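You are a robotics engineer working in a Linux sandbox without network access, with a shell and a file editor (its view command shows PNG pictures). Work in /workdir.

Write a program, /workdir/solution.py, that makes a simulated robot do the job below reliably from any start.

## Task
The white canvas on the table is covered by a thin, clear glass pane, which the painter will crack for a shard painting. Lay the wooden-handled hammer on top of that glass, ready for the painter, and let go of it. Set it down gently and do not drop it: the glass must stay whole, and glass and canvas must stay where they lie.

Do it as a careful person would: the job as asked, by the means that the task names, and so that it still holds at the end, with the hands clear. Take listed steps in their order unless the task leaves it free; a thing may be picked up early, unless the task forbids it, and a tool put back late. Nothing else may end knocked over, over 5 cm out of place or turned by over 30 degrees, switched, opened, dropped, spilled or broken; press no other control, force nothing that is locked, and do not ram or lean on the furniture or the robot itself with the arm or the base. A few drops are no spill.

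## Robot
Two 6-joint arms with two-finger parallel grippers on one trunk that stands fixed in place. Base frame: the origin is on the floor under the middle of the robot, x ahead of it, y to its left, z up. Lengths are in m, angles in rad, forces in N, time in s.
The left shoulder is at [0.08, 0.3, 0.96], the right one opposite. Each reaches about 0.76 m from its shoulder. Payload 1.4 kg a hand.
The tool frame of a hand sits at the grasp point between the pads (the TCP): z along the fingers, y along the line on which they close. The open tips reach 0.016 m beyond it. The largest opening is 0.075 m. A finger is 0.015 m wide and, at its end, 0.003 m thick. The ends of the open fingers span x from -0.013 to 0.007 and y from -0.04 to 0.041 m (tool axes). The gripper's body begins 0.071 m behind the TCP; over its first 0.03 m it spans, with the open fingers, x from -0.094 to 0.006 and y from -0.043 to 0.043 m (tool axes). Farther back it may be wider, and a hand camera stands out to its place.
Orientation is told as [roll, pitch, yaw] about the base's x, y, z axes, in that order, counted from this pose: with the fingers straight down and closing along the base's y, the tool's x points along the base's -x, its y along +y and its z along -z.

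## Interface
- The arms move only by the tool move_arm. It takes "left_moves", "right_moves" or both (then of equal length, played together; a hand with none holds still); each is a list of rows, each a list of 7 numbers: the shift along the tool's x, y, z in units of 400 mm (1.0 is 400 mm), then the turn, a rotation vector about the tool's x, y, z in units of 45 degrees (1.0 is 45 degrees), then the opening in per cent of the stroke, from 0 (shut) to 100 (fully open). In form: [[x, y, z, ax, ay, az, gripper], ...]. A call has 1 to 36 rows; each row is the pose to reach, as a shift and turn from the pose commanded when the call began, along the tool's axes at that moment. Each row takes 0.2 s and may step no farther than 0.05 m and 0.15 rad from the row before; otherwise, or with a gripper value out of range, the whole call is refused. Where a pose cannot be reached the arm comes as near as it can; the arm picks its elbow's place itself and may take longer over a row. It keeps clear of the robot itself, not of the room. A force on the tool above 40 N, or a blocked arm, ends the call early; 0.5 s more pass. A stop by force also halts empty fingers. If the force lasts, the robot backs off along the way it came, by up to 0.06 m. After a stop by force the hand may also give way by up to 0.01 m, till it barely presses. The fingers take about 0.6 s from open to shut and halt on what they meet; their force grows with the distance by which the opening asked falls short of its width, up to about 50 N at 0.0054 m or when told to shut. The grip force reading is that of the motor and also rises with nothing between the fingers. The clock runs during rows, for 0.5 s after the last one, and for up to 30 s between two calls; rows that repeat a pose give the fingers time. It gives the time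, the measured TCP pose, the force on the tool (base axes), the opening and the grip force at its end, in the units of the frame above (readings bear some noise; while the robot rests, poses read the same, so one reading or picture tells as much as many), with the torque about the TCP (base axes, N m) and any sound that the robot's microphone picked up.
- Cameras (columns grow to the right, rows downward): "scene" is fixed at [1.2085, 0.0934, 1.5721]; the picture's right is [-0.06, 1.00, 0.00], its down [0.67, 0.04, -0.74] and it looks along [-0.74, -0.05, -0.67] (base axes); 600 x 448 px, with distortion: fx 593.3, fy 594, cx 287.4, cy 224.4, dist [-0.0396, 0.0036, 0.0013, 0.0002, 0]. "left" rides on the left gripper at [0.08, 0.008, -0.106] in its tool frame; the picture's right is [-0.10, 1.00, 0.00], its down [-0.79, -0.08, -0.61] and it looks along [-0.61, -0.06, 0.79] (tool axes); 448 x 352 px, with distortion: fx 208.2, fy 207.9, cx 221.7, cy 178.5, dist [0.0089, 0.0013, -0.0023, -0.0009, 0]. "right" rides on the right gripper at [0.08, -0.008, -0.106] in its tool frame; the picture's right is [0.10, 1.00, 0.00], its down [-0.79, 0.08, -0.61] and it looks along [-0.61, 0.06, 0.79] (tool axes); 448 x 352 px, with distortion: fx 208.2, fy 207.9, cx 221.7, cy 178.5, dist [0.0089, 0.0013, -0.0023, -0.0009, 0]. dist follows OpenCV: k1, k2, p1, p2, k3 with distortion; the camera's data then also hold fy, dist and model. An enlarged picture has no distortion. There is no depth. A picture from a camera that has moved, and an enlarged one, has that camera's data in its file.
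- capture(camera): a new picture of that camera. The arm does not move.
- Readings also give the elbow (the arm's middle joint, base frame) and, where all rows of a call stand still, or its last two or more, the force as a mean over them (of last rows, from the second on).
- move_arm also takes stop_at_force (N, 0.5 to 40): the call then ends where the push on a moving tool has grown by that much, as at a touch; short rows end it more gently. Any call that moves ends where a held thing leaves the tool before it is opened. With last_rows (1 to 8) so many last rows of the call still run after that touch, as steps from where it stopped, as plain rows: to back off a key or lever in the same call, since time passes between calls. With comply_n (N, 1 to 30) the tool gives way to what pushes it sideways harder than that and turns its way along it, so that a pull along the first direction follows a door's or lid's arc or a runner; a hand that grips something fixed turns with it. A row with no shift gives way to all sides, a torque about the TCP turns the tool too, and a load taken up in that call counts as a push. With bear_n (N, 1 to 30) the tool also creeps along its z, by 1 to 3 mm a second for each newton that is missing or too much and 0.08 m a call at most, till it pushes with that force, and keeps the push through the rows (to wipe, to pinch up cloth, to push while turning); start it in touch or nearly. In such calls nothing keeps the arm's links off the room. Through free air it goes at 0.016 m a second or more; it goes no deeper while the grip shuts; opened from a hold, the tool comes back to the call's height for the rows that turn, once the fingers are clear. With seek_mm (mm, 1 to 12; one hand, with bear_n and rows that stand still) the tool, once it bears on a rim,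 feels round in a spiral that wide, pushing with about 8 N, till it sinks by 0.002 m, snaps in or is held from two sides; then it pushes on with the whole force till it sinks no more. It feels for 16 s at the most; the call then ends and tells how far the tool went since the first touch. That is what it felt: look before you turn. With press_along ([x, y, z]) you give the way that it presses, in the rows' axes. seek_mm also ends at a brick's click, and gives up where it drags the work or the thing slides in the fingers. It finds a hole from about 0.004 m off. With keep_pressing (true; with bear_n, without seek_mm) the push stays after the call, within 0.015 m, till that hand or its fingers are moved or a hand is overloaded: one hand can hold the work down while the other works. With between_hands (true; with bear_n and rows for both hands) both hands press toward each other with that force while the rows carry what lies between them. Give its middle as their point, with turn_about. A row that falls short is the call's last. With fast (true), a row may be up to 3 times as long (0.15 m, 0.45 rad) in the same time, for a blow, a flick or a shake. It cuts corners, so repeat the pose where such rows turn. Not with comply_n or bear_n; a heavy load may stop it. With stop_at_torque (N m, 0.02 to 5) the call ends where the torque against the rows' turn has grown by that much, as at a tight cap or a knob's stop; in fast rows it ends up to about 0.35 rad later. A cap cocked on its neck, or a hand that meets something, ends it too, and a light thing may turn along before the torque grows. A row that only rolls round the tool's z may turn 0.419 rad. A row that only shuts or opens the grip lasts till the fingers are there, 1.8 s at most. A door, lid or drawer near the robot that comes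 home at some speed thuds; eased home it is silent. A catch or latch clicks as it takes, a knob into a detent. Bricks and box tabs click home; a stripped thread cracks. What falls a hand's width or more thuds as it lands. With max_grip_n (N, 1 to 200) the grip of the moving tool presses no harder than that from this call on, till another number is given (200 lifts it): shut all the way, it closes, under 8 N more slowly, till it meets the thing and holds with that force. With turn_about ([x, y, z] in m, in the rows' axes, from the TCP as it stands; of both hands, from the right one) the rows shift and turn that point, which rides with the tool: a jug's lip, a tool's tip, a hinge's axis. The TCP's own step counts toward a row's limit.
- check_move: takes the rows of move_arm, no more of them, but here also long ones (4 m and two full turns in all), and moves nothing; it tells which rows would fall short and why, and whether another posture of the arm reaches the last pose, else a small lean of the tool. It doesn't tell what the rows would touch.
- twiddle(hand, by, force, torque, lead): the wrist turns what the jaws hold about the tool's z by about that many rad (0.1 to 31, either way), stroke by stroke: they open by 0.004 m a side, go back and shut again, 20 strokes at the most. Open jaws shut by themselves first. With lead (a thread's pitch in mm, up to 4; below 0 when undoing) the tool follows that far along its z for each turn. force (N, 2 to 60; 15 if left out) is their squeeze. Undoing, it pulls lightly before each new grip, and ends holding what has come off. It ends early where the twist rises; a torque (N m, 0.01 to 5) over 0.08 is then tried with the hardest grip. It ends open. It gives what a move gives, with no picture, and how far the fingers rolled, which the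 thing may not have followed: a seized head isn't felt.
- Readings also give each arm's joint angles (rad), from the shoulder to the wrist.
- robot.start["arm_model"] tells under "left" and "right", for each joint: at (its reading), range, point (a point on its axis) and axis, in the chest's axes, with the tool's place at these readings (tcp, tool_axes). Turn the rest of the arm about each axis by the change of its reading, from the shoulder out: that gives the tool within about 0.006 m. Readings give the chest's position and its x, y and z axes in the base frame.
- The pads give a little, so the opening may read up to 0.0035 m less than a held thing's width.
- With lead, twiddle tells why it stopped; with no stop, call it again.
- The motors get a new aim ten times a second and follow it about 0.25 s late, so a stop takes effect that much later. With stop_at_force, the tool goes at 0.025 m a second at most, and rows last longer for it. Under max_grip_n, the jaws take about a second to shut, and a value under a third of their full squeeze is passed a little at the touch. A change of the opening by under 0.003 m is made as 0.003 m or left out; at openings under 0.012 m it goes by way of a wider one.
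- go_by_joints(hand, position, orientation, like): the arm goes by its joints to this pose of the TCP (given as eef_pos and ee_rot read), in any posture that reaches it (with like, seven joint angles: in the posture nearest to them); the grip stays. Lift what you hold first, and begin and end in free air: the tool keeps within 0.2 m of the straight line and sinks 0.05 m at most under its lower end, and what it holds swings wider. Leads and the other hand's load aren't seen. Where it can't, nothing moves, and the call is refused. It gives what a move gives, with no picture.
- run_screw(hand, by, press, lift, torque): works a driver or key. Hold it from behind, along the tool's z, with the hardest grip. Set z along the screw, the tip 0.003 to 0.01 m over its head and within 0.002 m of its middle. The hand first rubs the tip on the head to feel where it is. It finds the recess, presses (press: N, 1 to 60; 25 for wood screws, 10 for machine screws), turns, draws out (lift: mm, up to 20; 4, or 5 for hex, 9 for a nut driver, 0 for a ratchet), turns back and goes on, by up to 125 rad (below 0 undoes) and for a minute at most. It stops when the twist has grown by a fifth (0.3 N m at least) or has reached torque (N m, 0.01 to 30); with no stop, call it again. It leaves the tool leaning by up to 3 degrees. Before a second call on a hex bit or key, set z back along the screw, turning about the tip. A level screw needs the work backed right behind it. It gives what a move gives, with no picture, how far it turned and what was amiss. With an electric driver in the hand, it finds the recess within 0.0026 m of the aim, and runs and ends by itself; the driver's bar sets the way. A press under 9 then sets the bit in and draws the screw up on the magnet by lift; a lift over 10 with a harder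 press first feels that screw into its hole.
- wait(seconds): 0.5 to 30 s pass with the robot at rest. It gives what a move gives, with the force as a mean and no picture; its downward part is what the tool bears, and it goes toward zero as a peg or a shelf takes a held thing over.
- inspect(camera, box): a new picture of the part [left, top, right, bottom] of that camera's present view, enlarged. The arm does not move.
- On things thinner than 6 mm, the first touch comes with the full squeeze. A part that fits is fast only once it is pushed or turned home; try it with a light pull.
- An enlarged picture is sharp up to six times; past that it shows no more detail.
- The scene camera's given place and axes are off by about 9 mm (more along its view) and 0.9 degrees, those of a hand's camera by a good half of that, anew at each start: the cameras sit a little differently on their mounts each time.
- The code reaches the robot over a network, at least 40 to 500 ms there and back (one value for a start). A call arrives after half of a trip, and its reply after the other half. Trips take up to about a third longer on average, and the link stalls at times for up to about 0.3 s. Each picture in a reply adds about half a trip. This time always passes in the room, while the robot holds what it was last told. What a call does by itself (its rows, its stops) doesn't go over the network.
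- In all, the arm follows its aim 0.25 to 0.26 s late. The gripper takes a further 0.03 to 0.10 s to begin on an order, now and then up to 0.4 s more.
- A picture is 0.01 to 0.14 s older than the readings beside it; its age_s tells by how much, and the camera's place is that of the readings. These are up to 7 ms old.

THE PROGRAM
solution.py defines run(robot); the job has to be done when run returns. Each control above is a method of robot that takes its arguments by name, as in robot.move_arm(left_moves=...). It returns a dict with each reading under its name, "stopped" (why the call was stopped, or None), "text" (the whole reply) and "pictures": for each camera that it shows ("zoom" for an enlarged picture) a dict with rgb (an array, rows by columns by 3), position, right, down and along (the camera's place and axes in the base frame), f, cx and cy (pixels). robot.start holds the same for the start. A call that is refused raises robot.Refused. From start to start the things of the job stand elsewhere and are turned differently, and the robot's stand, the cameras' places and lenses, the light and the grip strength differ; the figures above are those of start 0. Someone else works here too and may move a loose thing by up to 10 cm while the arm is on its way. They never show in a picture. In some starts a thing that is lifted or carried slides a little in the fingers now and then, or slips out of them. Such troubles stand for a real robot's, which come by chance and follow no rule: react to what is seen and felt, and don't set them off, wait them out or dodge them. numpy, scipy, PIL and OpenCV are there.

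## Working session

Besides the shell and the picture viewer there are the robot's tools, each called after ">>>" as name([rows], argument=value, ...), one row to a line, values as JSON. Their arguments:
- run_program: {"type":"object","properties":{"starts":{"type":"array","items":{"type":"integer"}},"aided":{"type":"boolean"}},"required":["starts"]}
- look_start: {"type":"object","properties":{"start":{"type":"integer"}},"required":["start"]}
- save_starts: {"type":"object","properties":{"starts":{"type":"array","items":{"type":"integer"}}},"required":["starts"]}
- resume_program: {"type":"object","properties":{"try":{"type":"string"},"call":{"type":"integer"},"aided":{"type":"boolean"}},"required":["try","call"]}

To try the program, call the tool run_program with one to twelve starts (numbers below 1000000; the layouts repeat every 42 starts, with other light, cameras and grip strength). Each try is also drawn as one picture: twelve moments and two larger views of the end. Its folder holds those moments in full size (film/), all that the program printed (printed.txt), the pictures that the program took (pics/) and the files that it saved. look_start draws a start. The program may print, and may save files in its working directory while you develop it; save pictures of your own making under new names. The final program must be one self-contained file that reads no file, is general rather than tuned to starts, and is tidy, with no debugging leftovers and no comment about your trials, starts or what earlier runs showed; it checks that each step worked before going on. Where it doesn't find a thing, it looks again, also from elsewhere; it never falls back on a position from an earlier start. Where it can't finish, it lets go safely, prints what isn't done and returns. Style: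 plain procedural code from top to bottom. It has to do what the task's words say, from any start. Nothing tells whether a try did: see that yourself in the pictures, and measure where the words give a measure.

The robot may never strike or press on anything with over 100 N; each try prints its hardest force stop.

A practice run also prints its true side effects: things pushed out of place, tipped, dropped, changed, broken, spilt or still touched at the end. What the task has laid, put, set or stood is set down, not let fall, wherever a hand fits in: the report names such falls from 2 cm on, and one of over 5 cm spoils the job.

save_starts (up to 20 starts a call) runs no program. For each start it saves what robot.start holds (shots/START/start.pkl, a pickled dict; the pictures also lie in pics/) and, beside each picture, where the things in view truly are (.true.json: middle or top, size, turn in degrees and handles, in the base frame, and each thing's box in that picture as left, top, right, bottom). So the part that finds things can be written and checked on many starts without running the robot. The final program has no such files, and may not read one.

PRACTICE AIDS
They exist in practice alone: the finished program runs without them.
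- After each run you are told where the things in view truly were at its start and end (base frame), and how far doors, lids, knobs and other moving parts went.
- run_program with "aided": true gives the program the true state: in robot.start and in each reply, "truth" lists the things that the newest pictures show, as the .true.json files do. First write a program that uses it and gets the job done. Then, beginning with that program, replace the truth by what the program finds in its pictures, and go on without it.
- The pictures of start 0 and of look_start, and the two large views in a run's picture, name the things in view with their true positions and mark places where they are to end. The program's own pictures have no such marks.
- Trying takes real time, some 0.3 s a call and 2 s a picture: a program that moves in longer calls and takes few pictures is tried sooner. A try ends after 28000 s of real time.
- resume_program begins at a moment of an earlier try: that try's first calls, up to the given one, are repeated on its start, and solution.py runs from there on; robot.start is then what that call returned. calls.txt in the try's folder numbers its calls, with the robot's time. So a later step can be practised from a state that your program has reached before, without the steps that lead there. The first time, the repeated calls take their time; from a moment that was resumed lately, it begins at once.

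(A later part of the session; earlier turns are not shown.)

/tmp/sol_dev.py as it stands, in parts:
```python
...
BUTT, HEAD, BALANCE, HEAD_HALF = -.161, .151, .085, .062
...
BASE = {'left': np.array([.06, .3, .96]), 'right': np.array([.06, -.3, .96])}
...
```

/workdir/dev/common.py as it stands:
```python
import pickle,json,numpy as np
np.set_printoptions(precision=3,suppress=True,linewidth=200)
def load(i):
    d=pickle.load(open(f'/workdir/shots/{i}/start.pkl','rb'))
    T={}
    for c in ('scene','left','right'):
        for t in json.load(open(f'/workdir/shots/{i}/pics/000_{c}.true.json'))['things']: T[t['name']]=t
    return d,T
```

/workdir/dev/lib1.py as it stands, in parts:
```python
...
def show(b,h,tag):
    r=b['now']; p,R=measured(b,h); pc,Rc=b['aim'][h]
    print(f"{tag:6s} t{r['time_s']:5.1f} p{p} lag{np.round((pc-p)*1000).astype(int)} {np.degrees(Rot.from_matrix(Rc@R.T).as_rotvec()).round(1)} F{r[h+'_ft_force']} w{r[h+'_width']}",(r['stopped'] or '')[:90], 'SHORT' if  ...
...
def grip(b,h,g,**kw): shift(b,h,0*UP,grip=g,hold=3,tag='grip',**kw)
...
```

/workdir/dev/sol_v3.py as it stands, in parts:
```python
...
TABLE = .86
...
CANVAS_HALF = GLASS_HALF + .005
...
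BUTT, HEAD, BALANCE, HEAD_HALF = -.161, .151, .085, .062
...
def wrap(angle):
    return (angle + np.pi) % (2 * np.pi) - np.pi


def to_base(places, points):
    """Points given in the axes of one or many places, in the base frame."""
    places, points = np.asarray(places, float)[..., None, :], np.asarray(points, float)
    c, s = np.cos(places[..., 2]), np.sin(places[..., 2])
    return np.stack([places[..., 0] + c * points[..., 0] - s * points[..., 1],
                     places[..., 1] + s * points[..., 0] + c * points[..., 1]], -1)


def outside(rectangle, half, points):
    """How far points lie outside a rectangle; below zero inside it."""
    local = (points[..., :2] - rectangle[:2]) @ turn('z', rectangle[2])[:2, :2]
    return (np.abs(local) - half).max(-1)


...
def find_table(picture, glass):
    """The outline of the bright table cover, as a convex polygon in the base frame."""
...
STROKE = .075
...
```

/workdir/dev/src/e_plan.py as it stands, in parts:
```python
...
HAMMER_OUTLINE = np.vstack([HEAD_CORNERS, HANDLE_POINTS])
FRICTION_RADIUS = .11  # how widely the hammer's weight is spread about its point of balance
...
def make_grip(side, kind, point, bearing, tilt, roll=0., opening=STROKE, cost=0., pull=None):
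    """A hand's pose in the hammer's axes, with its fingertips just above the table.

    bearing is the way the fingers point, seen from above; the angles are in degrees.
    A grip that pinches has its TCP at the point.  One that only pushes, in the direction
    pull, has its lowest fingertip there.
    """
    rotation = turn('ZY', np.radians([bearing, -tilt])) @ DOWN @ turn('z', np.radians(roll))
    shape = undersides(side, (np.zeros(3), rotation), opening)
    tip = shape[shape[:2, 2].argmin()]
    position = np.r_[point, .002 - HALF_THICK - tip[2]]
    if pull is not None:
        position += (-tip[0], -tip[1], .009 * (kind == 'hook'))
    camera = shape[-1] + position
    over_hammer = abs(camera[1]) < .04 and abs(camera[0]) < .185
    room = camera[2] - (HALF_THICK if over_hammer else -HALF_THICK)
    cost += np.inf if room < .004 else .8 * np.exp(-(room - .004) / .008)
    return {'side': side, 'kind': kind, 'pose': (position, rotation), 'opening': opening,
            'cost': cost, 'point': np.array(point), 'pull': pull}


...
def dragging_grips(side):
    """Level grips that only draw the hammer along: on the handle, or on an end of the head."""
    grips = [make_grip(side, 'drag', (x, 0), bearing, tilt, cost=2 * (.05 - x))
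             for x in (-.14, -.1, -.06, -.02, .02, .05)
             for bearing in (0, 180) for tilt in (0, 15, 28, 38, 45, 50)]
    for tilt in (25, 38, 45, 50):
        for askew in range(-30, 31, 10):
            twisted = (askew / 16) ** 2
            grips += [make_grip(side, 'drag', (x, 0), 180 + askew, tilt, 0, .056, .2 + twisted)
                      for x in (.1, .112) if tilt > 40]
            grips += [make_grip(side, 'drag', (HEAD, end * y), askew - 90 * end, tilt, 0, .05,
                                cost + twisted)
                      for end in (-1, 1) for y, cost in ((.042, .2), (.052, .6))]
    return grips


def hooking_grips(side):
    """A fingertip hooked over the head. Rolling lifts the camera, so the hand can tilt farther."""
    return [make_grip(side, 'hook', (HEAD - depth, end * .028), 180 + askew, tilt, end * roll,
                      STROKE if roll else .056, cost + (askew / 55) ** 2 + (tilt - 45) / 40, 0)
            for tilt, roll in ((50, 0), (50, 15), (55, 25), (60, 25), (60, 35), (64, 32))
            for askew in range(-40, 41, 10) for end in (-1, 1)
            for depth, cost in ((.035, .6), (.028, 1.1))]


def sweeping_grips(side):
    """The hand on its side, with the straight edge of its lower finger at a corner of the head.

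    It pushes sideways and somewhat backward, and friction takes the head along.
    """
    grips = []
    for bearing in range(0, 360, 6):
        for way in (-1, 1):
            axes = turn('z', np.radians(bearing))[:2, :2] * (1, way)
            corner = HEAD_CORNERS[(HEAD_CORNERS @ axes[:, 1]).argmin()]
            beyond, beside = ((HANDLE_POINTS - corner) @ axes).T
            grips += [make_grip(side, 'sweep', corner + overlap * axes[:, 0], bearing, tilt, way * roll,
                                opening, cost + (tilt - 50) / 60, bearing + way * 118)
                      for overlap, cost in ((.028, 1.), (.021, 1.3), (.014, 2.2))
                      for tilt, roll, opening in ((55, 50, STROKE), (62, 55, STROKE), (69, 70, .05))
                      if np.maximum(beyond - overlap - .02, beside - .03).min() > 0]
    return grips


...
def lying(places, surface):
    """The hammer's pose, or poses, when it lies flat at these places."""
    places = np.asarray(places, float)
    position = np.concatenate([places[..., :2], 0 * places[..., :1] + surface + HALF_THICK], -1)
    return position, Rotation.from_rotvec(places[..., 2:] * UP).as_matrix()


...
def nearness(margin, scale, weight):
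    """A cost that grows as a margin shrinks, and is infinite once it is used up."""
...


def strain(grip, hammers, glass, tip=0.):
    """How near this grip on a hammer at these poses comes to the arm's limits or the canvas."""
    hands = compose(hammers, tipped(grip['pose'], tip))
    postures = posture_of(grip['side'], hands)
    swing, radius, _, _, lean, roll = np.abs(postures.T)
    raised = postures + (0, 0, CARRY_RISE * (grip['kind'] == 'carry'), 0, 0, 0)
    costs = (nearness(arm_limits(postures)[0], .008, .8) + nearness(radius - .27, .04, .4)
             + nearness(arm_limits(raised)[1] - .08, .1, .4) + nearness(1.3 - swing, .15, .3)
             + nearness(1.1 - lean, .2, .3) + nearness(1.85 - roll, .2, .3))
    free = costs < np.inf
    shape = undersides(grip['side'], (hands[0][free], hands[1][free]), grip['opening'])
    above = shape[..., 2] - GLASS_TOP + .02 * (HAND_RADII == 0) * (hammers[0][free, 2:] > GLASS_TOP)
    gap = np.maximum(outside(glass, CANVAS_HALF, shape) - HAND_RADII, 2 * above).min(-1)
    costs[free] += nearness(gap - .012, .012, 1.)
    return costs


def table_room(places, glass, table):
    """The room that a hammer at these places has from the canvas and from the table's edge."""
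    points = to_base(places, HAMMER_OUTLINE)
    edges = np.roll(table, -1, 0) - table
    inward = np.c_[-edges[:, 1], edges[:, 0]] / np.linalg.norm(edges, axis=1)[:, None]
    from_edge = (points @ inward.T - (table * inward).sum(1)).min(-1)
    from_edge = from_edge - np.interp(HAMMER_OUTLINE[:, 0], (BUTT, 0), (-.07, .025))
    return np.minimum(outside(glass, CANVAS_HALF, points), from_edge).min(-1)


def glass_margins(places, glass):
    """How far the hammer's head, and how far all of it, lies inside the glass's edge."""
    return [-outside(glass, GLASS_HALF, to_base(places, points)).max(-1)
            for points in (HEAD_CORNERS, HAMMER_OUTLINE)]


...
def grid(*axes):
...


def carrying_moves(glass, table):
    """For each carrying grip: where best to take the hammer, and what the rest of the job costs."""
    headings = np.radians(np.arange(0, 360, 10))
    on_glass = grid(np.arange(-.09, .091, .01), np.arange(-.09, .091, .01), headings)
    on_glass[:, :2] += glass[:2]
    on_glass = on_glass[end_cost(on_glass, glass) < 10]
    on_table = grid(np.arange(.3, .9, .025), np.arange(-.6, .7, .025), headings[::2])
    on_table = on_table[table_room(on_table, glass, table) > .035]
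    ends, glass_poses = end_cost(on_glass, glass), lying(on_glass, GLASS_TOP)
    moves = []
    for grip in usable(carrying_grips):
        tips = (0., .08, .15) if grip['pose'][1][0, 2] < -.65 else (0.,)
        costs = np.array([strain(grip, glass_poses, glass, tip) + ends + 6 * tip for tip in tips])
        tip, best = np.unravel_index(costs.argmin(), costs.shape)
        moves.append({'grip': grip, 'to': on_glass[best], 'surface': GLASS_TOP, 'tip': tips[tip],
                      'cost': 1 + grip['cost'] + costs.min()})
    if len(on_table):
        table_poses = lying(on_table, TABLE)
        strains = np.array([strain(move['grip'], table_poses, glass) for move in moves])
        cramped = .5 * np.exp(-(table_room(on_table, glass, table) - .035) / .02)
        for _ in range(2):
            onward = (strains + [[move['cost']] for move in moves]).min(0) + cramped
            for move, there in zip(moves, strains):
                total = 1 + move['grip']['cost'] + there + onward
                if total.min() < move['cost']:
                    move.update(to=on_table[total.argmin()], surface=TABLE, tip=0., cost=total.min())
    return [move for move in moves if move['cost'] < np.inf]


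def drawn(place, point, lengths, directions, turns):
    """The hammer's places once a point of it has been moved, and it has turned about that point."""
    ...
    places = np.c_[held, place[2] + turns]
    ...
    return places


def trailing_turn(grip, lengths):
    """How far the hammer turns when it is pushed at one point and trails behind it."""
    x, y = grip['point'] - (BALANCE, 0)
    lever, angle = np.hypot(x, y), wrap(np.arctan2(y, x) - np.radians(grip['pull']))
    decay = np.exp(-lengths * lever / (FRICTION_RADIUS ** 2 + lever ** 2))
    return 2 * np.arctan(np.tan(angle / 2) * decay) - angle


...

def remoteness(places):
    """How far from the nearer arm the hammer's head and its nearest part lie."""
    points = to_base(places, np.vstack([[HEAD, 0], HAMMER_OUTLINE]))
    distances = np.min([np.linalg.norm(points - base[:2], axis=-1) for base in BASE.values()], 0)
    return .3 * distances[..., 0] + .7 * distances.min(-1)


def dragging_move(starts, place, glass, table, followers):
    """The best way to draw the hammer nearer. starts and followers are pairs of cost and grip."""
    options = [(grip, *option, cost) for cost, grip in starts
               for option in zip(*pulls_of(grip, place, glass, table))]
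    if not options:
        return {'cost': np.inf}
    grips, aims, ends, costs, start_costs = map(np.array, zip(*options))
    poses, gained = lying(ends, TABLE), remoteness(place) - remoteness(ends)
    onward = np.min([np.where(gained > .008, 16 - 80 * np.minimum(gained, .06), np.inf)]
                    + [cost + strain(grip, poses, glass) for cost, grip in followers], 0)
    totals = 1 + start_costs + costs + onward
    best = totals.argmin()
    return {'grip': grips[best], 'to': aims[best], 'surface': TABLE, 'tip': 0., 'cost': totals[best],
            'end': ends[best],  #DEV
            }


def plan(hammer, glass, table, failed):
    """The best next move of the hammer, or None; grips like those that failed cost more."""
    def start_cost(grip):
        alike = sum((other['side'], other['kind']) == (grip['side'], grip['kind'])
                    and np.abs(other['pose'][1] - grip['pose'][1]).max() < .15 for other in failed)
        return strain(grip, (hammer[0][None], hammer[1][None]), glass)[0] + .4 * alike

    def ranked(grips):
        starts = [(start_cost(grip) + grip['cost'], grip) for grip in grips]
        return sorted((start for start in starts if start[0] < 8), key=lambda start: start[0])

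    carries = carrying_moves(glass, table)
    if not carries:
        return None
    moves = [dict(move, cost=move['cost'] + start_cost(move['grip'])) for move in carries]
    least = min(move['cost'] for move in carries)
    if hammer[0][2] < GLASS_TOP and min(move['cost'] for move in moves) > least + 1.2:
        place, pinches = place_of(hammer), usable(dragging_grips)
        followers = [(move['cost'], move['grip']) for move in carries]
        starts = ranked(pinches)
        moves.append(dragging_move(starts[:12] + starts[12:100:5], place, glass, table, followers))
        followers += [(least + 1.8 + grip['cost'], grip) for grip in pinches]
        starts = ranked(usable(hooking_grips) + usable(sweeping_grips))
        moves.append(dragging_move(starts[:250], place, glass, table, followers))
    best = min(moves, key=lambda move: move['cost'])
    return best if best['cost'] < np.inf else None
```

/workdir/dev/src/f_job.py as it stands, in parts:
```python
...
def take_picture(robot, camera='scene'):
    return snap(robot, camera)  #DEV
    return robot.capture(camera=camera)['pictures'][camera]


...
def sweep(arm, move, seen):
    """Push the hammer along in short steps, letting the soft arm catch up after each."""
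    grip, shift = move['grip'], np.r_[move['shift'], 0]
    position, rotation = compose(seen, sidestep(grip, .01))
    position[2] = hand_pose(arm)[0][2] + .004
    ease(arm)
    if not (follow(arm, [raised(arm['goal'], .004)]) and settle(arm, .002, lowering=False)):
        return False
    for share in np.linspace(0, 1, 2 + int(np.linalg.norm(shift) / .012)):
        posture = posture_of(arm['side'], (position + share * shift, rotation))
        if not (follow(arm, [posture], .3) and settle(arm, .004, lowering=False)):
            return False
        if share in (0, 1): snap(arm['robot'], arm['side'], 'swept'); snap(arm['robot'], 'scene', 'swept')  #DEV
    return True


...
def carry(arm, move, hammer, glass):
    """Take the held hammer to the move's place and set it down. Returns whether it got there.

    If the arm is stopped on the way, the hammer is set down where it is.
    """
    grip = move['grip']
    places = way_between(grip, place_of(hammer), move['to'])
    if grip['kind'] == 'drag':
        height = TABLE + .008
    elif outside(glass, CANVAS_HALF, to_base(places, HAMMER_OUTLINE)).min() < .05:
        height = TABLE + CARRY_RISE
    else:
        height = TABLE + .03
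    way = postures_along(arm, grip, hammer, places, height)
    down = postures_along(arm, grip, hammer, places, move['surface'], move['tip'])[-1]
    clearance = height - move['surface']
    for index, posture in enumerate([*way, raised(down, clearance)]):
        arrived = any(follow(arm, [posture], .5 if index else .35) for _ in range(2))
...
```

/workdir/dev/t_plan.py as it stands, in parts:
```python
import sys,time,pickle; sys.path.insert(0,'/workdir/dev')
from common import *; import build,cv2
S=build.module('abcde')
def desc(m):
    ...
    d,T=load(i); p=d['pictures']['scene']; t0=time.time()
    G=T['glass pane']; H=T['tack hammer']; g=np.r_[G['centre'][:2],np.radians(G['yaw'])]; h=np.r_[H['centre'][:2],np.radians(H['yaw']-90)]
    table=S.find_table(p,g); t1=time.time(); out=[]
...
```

View /workdir/pics/show.png

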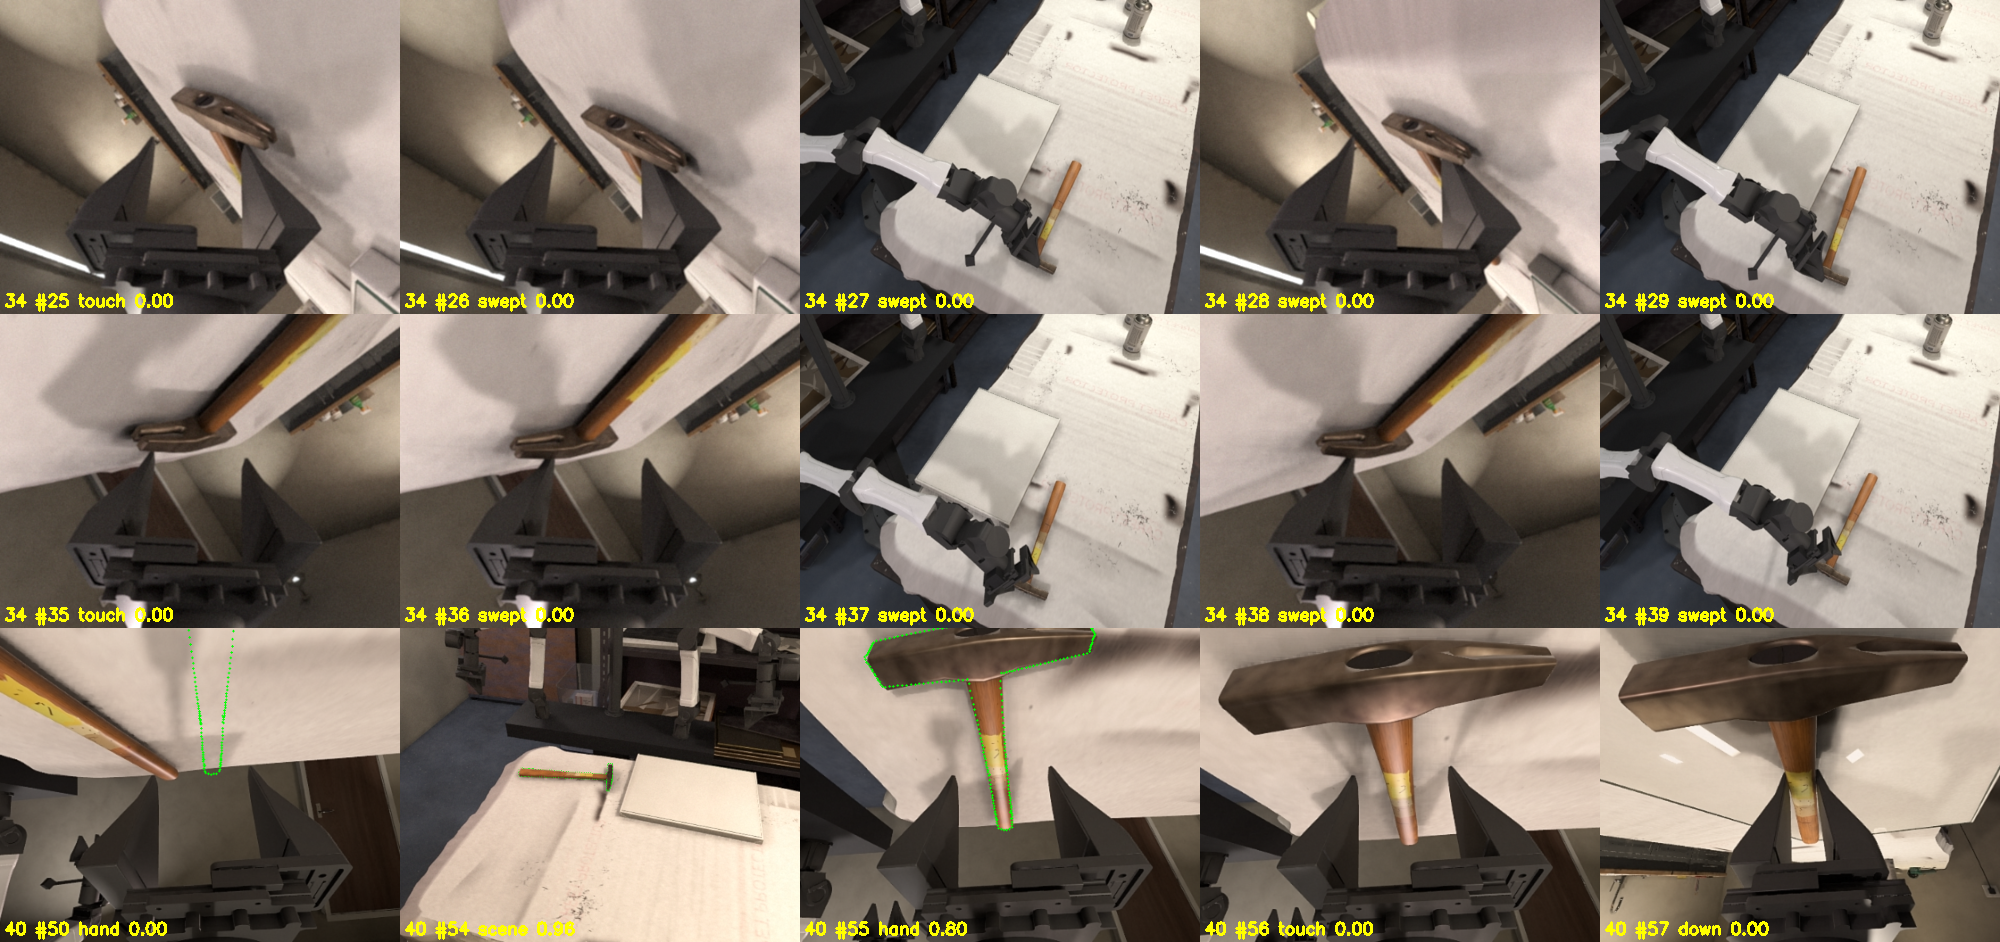

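```bash
cd /workdir; python3 - <<'E'
p='dev/src/e_plan.py'; s=open(p).read()
s=s.replace("""    A grip that pinches has its TCP at the point.  One that only pushes, in the direction
    pull, has its lowest fingertip there.
""","""    A grip that pinches has its TCP at the point.  One that only pushes has its lowest fingertip
    there, and a pull: the direction in which the hand moves, and that in which the hammer follows.
""")
s=s.replace("(tilt - 45) / 40, 0)","(tilt - 45) / 40, (0, 0))")
a=s.index("            grips += [make_grip(side, 'sweep'"); b=s.index("    return grips\n\n\ndef usable")
s=s[:a]+"""            pull = bearing + way * np.array([118, 106])
            grips += [make_grip(side, 'sweep', corner + overlap * axes[:, 0], bearing, tilt,
                                way * roll, opening, cost + (tilt - 50) / 60, pull)
                      for overlap, cost in ((.028, 1.), (.021, 1.3), (.014, 2.2))
                      for tilt, roll, opening in ((55, 50, STROKE), (62, 55, STROKE),
                                                  (69, 70, .05), (75, 78, .06))
                      if np.maximum(beyond - overlap - .02, beside - .03).min() > 0]
"""+s[b:]
a=s.index("def table_room"); b=s.index("def glass_margins")
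s=s[:a]+'''def canvas_room(places, glass):
    """How far a hammer at these places stays from the canvas."""
    return outside(glass, CANVAS_HALF, to_base(places, HAMMER_OUTLINE)).min(-1)


def edge_room(places, table):
    """How much room a hammer at these places has to the table's edge; its butt may stick out."""
    edges = np.roll(table, -1, 0) - table
    inward = np.c_[-edges[:, 1], edges[:, 0]] / np.linalg.norm(edges, axis=1)[:, None]
    inside = (to_base(places, HAMMER_OUTLINE) @ inward.T - (table * inward).sum(1)).min(-1)
    return (inside - np.interp(HAMMER_OUTLINE[:, 0], (BUTT, 0), (-.07, .025))).min(-1)


'''+s[b:]
s=s.replace("""    on_table = on_table[table_room(on_table, glass, table) > .035]
""","""    room = np.minimum(canvas_room(on_table, glass), edge_room(on_table, table)) - .035
    on_table, cramped = on_table[room > 0], nearness(room[room > 0], .02, .5)
""")
s=s.replace("        cramped = .5 * np.exp(-(table_room(on_table, glass, table) - .035) / .02)\n","")
a=s.index("def trailing_turn"); b=s.index("def remoteness")
s=s[:a]+'''def pushed(place, grip, lengths):
    """The hammer's places once it has been pushed that far at one point, trailing behind it."""
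    x, y = grip['point'] - (BALANCE, 0)
    direction = np.radians(grip['pull'][1])
    lever, angle = np.hypot(x, y), wrap(np.arctan2(y, x) - direction)
    decay = np.exp(-lengths * lever / (FRICTION_RADIUS ** 2 + lever ** 2))
    turns = 2 * np.arctan(np.tan(angle / 2) * decay) - angle
    return drawn(place, grip['point'], lengths, np.full(len(lengths), place[2] + direction), turns)


def pulls_of(grip, place, glass, table):
    """The free ways to draw the hammer with a grip: where it is aimed, where it ends, the cost."""
    if grip['pull'] is None:
        pulls = grid([.05, .09, .13, .17], np.arange(16) * np.pi / 8, [-.6, -.3, 0, .3, .6])
    else:
        pulls = grid([.03, .045, .06, .08, .1, .13], [place[2] + np.radians(grip['pull'][0])], [0])
    from_canvas = min(canvas_room(place, glass) - .005, .025)
    from_edge = min(edge_room(place, table) - .005, .025)
    free = np.ones(len(pulls), bool)
    for share in (.3, .65, 1.):
        lengths, directions, turns = (pulls * (share, 1, share)).T
        aims = drawn(place, grip['point'], lengths, directions, turns)
        ends = aims if grip['pull'] is None else pushed(place, grip, lengths)
        costs, room = strain(grip, lying(aims, TABLE), glass), edge_room(ends, table)
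        free &= ((costs < np.inf) & (canvas_room(ends, glass) > from_canvas)
                 & (room > min(from_edge, -.03)))
    costs += 2 * lengths + .6 * np.abs(turns) + 80 * np.maximum(from_edge - room, 0)
    return aims[free], ends[free], costs[free]


'''+s[b:]
s=s.replace("np.where(gained > .008, 16 - 80","np.where(gained > .004, 16 - 80")
open(p,'w').write(s)
p='dev/src/f_job.py'; s=open(p).read()
s=s.replace("    elif outside(glass, CANVAS_HALF, to_base(places, HAMMER_OUTLINE)).min() < .05:","    elif canvas_room(places, glass).min() < .05:")
s=s.replace("""        if share in (0, 1): snap""","""        if share == 0:
            arm['lag'] = arm['lag'] + (0, 0, .01, .015, 0, 0)  # drawn back, the arm hangs lower
        if share in (0, 1): snap""")
open(p,'w').write(s)
E
cat > dev/t_sim.py <<'E'
"""offline: plan chains on displaced layouts.  python3 dev/t_sim.py N layouts..."""
import sys,time; sys.path.insert(0,'/workdir/dev')
from t_plan import *
cm=S.carrying_moves
for i in map(int,sys.argv[2:]):
    d,T=load(i); p=d['pictures']['scene']; G=T['glass pane']; H=T['tack hammer']; rng=np.random.default_rng(i)
    off=np.array([.016,0,0]); g=np.r_[G['centre'][:2],np.radians(G['yaw'])]; h0=np.r_[H['centre'][:2],np.radians(H['yaw']-90)]+off
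    table=S.find_table(p,g)+off[:2]; g=g+off; C=cm(g,table); S.carrying_moves=lambda a,b:C
    for v in range(int(sys.argv[1])):
        h=h0
        while v:
            a=rng.uniform(-np.pi,np.pi); h=h0+np.r_[rng.uniform(.04,.1)*np.array([np.cos(a),np.sin(a)]),rng.uniform(-.15,.15)]
            if S.canvas_room(h,g)>.015 and S.edge_room(h,table)>0: break
        r=S.remoteness(h); out=[]; h1=h; ok='LOOP'
        for k in range(10):
            m=S.plan(S.lying(h,S.TABLE),g,table,[])
            if m is None: ok='NONE'; break
            out.append(m['grip']['side'][0]+m['grip']['kind'][0]); h=m.get('end',m['to'])
            if m['surface']>.87: ok='ok'; break
        print(i,v,ok,np.round(h1-h0,2),'rem %.3f'%r,' '.join(out),np.round(S.glass_margins(h,g),3) if ok=='ok' else '',flush=True)
E
export OMP_NUM_THREADS=1 OPENBLAS_NUM_THREADS=1; time (python3 dev/t_sim.py 6 $(seq 0 2 41) > /tmp/sim0.txt & python3 dev/t_sim.py 6 $(seq 1 2 41) > /tmp/sim1.txt; wait); cat /tmp/sim0.txt /tmp/sim1.txt | awk '{print $3}' | sort | uniq -c; cat /tmp/sim0.txt /tmp/sim1.txt | grep -v " ok "; grep -h "^2 " /tmp/sim0.txt
```

```text
      1 LOOP
     17 NONE
    234 ok
2 0 NONE [0. 0. 0.] rem 0.729 rs rs 
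2 1 NONE [ 0.04  0.06 -0.1 ] rem 0.786  
2 2 NONE [0.07 0.07 0.05] rem 0.813  
2 3 NONE [0.09 0.01 0.08] rem 0.820  
2 4 NONE [ 0.02  0.04 -0.12] rem 0.757  
4 4 NONE [ 0.09  0.03 -0.01] rem 0.767  
8 1 NONE [ 0.05 -0.09 -0.05] rem 0.756  
8 3 NONE [ 0.06 -0.02 -0.12] rem 0.755  
8 4 NONE [ 0.05 -0.01 -0.07] rem 0.750 rs rs rs rs rs 
22 5 NONE [-0.02  0.06 -0.12] rem 0.671  
34 2 NONE [0.04 0.06 0.09] rem 0.764  
34 4 NONE [-0.    0.05  0.11] rem 0.723  
40 3 NONE [ 0.06 -0.01  0.03] rem 0.788  
3 4 NONE [ 0.02  0.05 -0.15] rem 0.659 rh 
7 1 NONE [0.07 0.07 0.08] rem 0.801  
7 4 NONE [ 0.06 -0.01 -0.07] rem 0.773  
19 1 NONE [ 0.08 -0.05 -0.07] rem 0.714 rs 
23 1 LOOP [ 0.03  0.07 -0.11] rem 0.699 ls rs rs rs rs rs rs rs rs rs 
2 0 NONE [0. 0. 0.] rem 0.729 rs rs 
2 1 NONE [ 0.04  0.06 -0.1 ] rem 0.786  
2 2 NONE [0.07 0.07 0.05] rem 0.813  
2 3 NONE [0.09 0.01 0.08] rem 0.820  
2 4 NONE [ 0.02  0.04 -0.12] rem 0.757  
2 5 ok [-0.05  0.06 -0.03] rem 0.706 ls rd rc lc [0.035 0.034]
real	5m6.260s
user	9m56.335s
sys	0m2.731s
```

```bash
cd /workdir && cat > dev/t_case.py <<'E'
"""draw plan chains: python3 dev/t_case.py L:V ..."""
import sys,time; sys.path.insert(0,'/workdir/dev')
from t_plan import *
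cm=S.carrying_moves; ims=[]
def px(p): p=np.atleast_2d(p); return np.c_[(.6-p[:,1])*450,(1.15-p[:,0])*450].astype(np.int32)
for a_ in sys.argv[1:]:
    i,V=map(int,a_.split(':'))
    d,T=load(i); p=d['pictures']['scene']; G=T['glass pane']; H=T['tack hammer']; rng=np.random.default_rng(i)
    off=np.array([.016,0,0]); g=np.r_[G['centre'][:2],np.radians(G['yaw'])]; h0=np.r_[H['centre'][:2],np.radians(H['yaw']-90)]+off
    table=S.find_table(p,g)+off[:2]; g=g+off; C=cm(g,table); S.carrying_moves=lambda a,b:C
    for v in range(V+1):
        h=h0
        while v:
            a=rng.uniform(-np.pi,np.pi); h=h0+np.r_[rng.uniform(.04,.1)*np.array([np.cos(a),np.sin(a)]),rng.uniform(-.15,.15)]
            if S.canvas_room(h,g)>.015 and S.edge_room(h,table)>0: break
    im=np.full((500,540,3),255,np.uint8); cv2.polylines(im,[px(table)],True,(0,0,0)); cv2.polylines(im,[px(S.to_base(g,S.CANVAS_HALF*[[1,1],[1,-1],[-1,-1],[-1,1]]))],True,(200,0,0),2)
    for B in S.BASE.values():
        for r in (.67,.76): cv2.circle(im,tuple(px(B[:2])[0].tolist()),int(r*450),(180,180,180))
    print('==',a_)
    for k in range(7):
        col=(0,0,255) if k==0 else (0,40*k,0)
        cv2.polylines(im,[px(S.to_base(h,[[S.BUTT,0],[S.HEAD,0],[S.HEAD,.062],[S.HEAD,-.062]]))],False,col,2)
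        m=S.plan(S.lying(h,S.TABLE),g,table,[])
        if m is None: print('  NONE rem %.3f'%S.remoteness(h)); break
        print('  ',desc(m),'rem %.3f'%S.remoteness(h)); h=m.get('end',m['to'])
        if m['surface']>.87: break
    cv2.putText(im,a_,(5,20),0,.7,(0,0,0),2); ims.append(im)
while len(ims)%4: ims.append(ims[0]*0)
cv2.imwrite('/workdir/pics/show.png',np.vstack([np.hstack(ims[i:i+4]) for i in range(0,len(ims),4)]))
E
python3 dev/t_case.py 2:0 22:5 34:4 3:4 19:1 23:1 8:4 2:4
```

```text
== 2:0
   r:sweep(0.150,0.064 b168 t75 sl71)->T(0.83,0.03,-155) c20.2 rem 0.729
   r:sweep(0.122,0.054 b-156 t75 sl71)->T(0.85,0.03,177) c17.1 rem 0.725
  NONE rem 0.702
== 22:5
  NONE rem 0.671
== 34:4
  NONE rem 0.723
== 3:4
   r:hook(0.106,-0.001 b-160 t60 sl-30)->T(0.79,-0.04,-160) c15.9 rem 0.659
  NONE rem 0.617
== 19:1
   r:sweep(0.137,-0.043 b114 t75 sl-71)->T(0.89,-0.30,-135) c18.7 rem 0.714
  NONE rem 0.699
== 23:1
   l:sweep(0.136,-0.049 b138 t69 sl-61)->T(0.79,-0.11,-146) c8.0 rem 0.699
   r:sweep(0.116,-0.035 b168 t55 sl-39)->T(0.79,-0.09,-120) c6.2 rem 0.621
   r:sweep(0.149,0.081 b114 t75 sl71)->T(0.76,-0.03,-114) c6.3 rem 0.636
   r:sweep(0.138,-0.023 b132 t55 sl-39)->T(0.76,-0.05,-109) c5.6 rem 0.625
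   r:sweep(0.126,-0.027 b150 t55 sl-39)->T(0.76,-0.07,-103) c5.7 rem 0.625
   r:sweep(0.139,-0.025 b84 t55 sl39)->T(0.75,-0.04,-96) c6.0 rem 0.640
   r:sweep(0.142,-0.022 b126 t55 sl-39)->T(0.76,-0.07,-101) c5.9 rem 0.643
== 8:4
   r:sweep(0.143,0.062 b180 t75 sl71)->T(0.95,-0.34,167) c19.1 rem 0.750
   r:sweep(0.135,0.059 b-156 t75 sl71)->T(0.94,-0.32,154) c20.0 rem 0.746
   r:sweep(0.125,0.048 b-138 t75 sl71)->T(0.92,-0.31,140) c18.7 rem 0.737
   r:sweep(0.128,0.045 b-126 t75 sl71)->T(0.90,-0.30,130) c18.7 rem 0.730
   r:sweep(0.130,0.044 b-120 t75 sl71)->T(0.89,-0.28,125) c19.4 rem 0.725
  NONE rem 0.720
== 2:4
  NONE rem 0.757
```

View /workdir/pics/show.png

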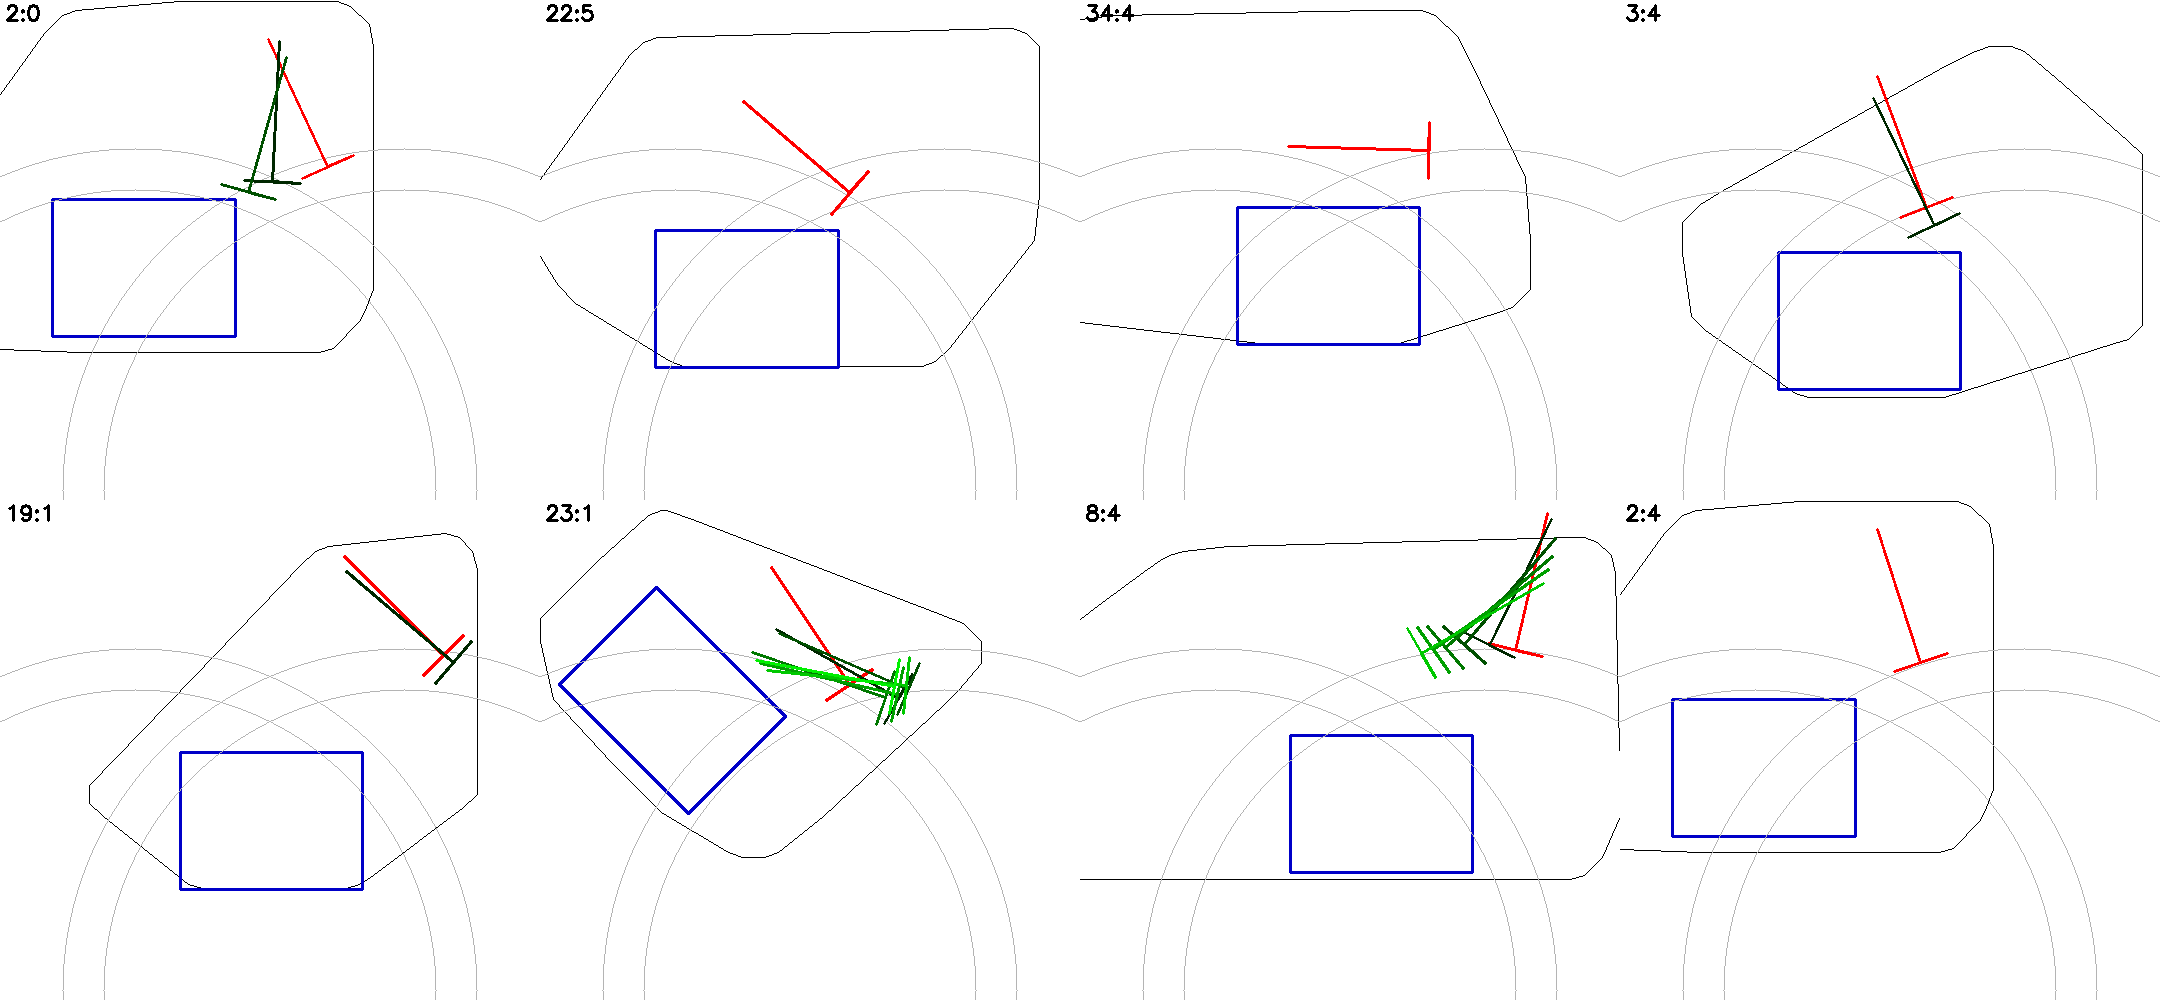

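```bash
cd /workdir && python3 - <<'E'
p='dev/src/e_plan.py'; s=open(p).read()
s=s.replace("    costs[free] += nearness(gap - .012, .012, 1.)\n","    costs[free] += nearness(gap, .012, 2.7) + nearness(gap, .004, 4.)\n")
s=s.replace("((50, 0), (50, 15), (55, 25), (60, 25), (60, 35), (64, 32))","((50, 0), (50, 15), (55, 25), (55, 45), (60, 35), (60, 50), (64, 32))")
s=s.replace("""((55, 50, STROKE), (62, 55, STROKE),
                                                  (69, 70, .05), (75, 78, .06))""","""((50, 45, STROKE), (56, 45, STROKE), (62, 50, STROKE),
                                                  (69, 70, .05), (75, 78, .06))""")
a=s.index("def remoteness"); b=s.index("def dragging_move")
s=s[:a]+'''def remoteness(places, glass):
    """How hard the hammer's head and its nearest part are to reach, as a distance."""
    points, distances = to_base(places, np.vstack([[HEAD, 0], HAMMER_OUTLINE])), []
    for base in BASE.values():
        distance = np.linalg.norm(points - base[:2], axis=-1)
        hands = points + (base[:2] - points) * .1 / distance[..., None]
        distances.append(distance + .4 * np.clip(.07 - outside(glass, CANVAS_HALF, hands), 0, .14))
    distances = np.min(distances, 0)
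    return .3 * distances[..., 0] + .7 * distances.min(-1)


'''+s[b:]
s=s.replace("remoteness(place) - remoteness(ends)","remoteness(place, glass) - remoteness(ends, glass)").replace("gained > .004","gained > .002")
s=s.replace("if start[0] < 8)","if start[0] < 12)")
s=s.replace("""        followers += [(least + 1.8 + grip['cost'], grip) for grip in pinches]
""","""        if moves[-1]['cost'] == np.inf or starts[0][0] > 3:
            followers += [(least + 1.8 + grip['cost'], grip) for grip in pinches]
""")
open(p,'w').write(s)
E
sed -i 's/S.remoteness(h)/S.remoteness(h,g)/g' dev/t_case.py dev/t_sim.py; python3 dev/t_case.py 2:0 22:5 34:4 3:4 19:1 23:1 8:4 2:4
```

```text
== 2:0
   r:sweep(0.150,0.064 b168 t75 sl71)->T(0.83,0.03,-155) c20.2 rem 0.729
   r:sweep(0.129,0.055 b-150 t75 sl71)->T(0.85,0.02,177) c17.9 rem 0.725
  NONE rem 0.708
== 22:5
   r:sweep(0.142,-0.027 b138 t56 sl-36)->T(0.77,-0.10,-131) c8.1 rem 0.684
   r:drag(0.151,-0.042 b90 t45 sl0)->T(0.64,-0.15,-121) c3.2 rem 0.626
   r:carry(0.085,0.000 b180 t38 sl0)->G(0.48,0.14,-90) c1.2 rem 0.462
== 34:4
   r:sweep(0.158,-0.039 b114 t62 sl-43)->T(0.82,-0.07,-92) c20.0 rem 0.736
   r:sweep(0.163,-0.037 b96 t62 sl-43)->T(0.79,-0.12,-84) c18.9 rem 0.724
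   r:sweep(0.155,-0.039 b84 t69 sl61)->T(0.77,-0.10,-79) c18.5 rem 0.716
   r:sweep(0.163,-0.030 b96 t62 sl-43)->T(0.78,-0.14,-83) c18.4 rem 0.707
   r:sweep(0.155,-0.039 b84 t69 sl61)->T(0.75,-0.09,-80) c9.7 rem 0.703
   r:drag(0.151,-0.052 b90 t50 sl0)->T(0.70,-0.20,-124) c7.8 rem 0.686
   r:carry(0.115,0.000 b180 t43 sl0)->G(0.56,0.06,-120) c2.1 rem 0.524
== 3:4
   r:hook(0.109,-0.009 b-170 t60 sl-42)->T(0.79,-0.04,-160) c12.4 rem 0.687
   r:sweep(0.118,-0.029 b162 t50 sl-33)->T(0.77,-0.08,-155) c5.2 rem 0.651
   r:carry(0.115,0.000 b180 t47 sl0)->G(0.44,0.05,-90) c2.4 rem 0.629
== 19:1
   r:sweep(0.137,-0.043 b114 t75 sl-71)->T(0.89,-0.30,-135) c18.7 rem 0.714
  NONE rem 0.699
== 23:1
   r:sweep(0.133,-0.052 b150 t69 sl-61)->T(0.81,-0.12,-146) c8.0 rem 0.699
   r:drag(0.151,-0.042 b100 t50 sl0)->T(0.72,0.01,-134) c7.0 rem 0.648
   r:carry(0.115,0.000 b180 t47 sl0)->T(0.73,0.00,-180) c3.9 rem 0.568
   l:carry(0.115,0.000 b180 t43 sl0)->G(0.70,0.31,-140) c1.8 rem 0.571
== 8:4
   r:sweep(0.143,0.062 b180 t75 sl71)->T(0.95,-0.34,167) c19.1 rem 0.750
   r:sweep(0.135,0.059 b-156 t75 sl71)->T(0.94,-0.32,154) c20.3 rem 0.746
   r:sweep(0.125,0.048 b-138 t75 sl71)->T(0.92,-0.31,140) c19.0 rem 0.741
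   r:sweep(0.128,0.045 b-126 t75 sl71)->T(0.90,-0.30,130) c18.9 rem 0.737
   r:sweep(0.130,0.044 b-120 t75 sl71)->T(0.88,-0.27,125) c21.3 rem 0.734
  NONE rem 0.732
== 2:4
  NONE rem 0.757
```

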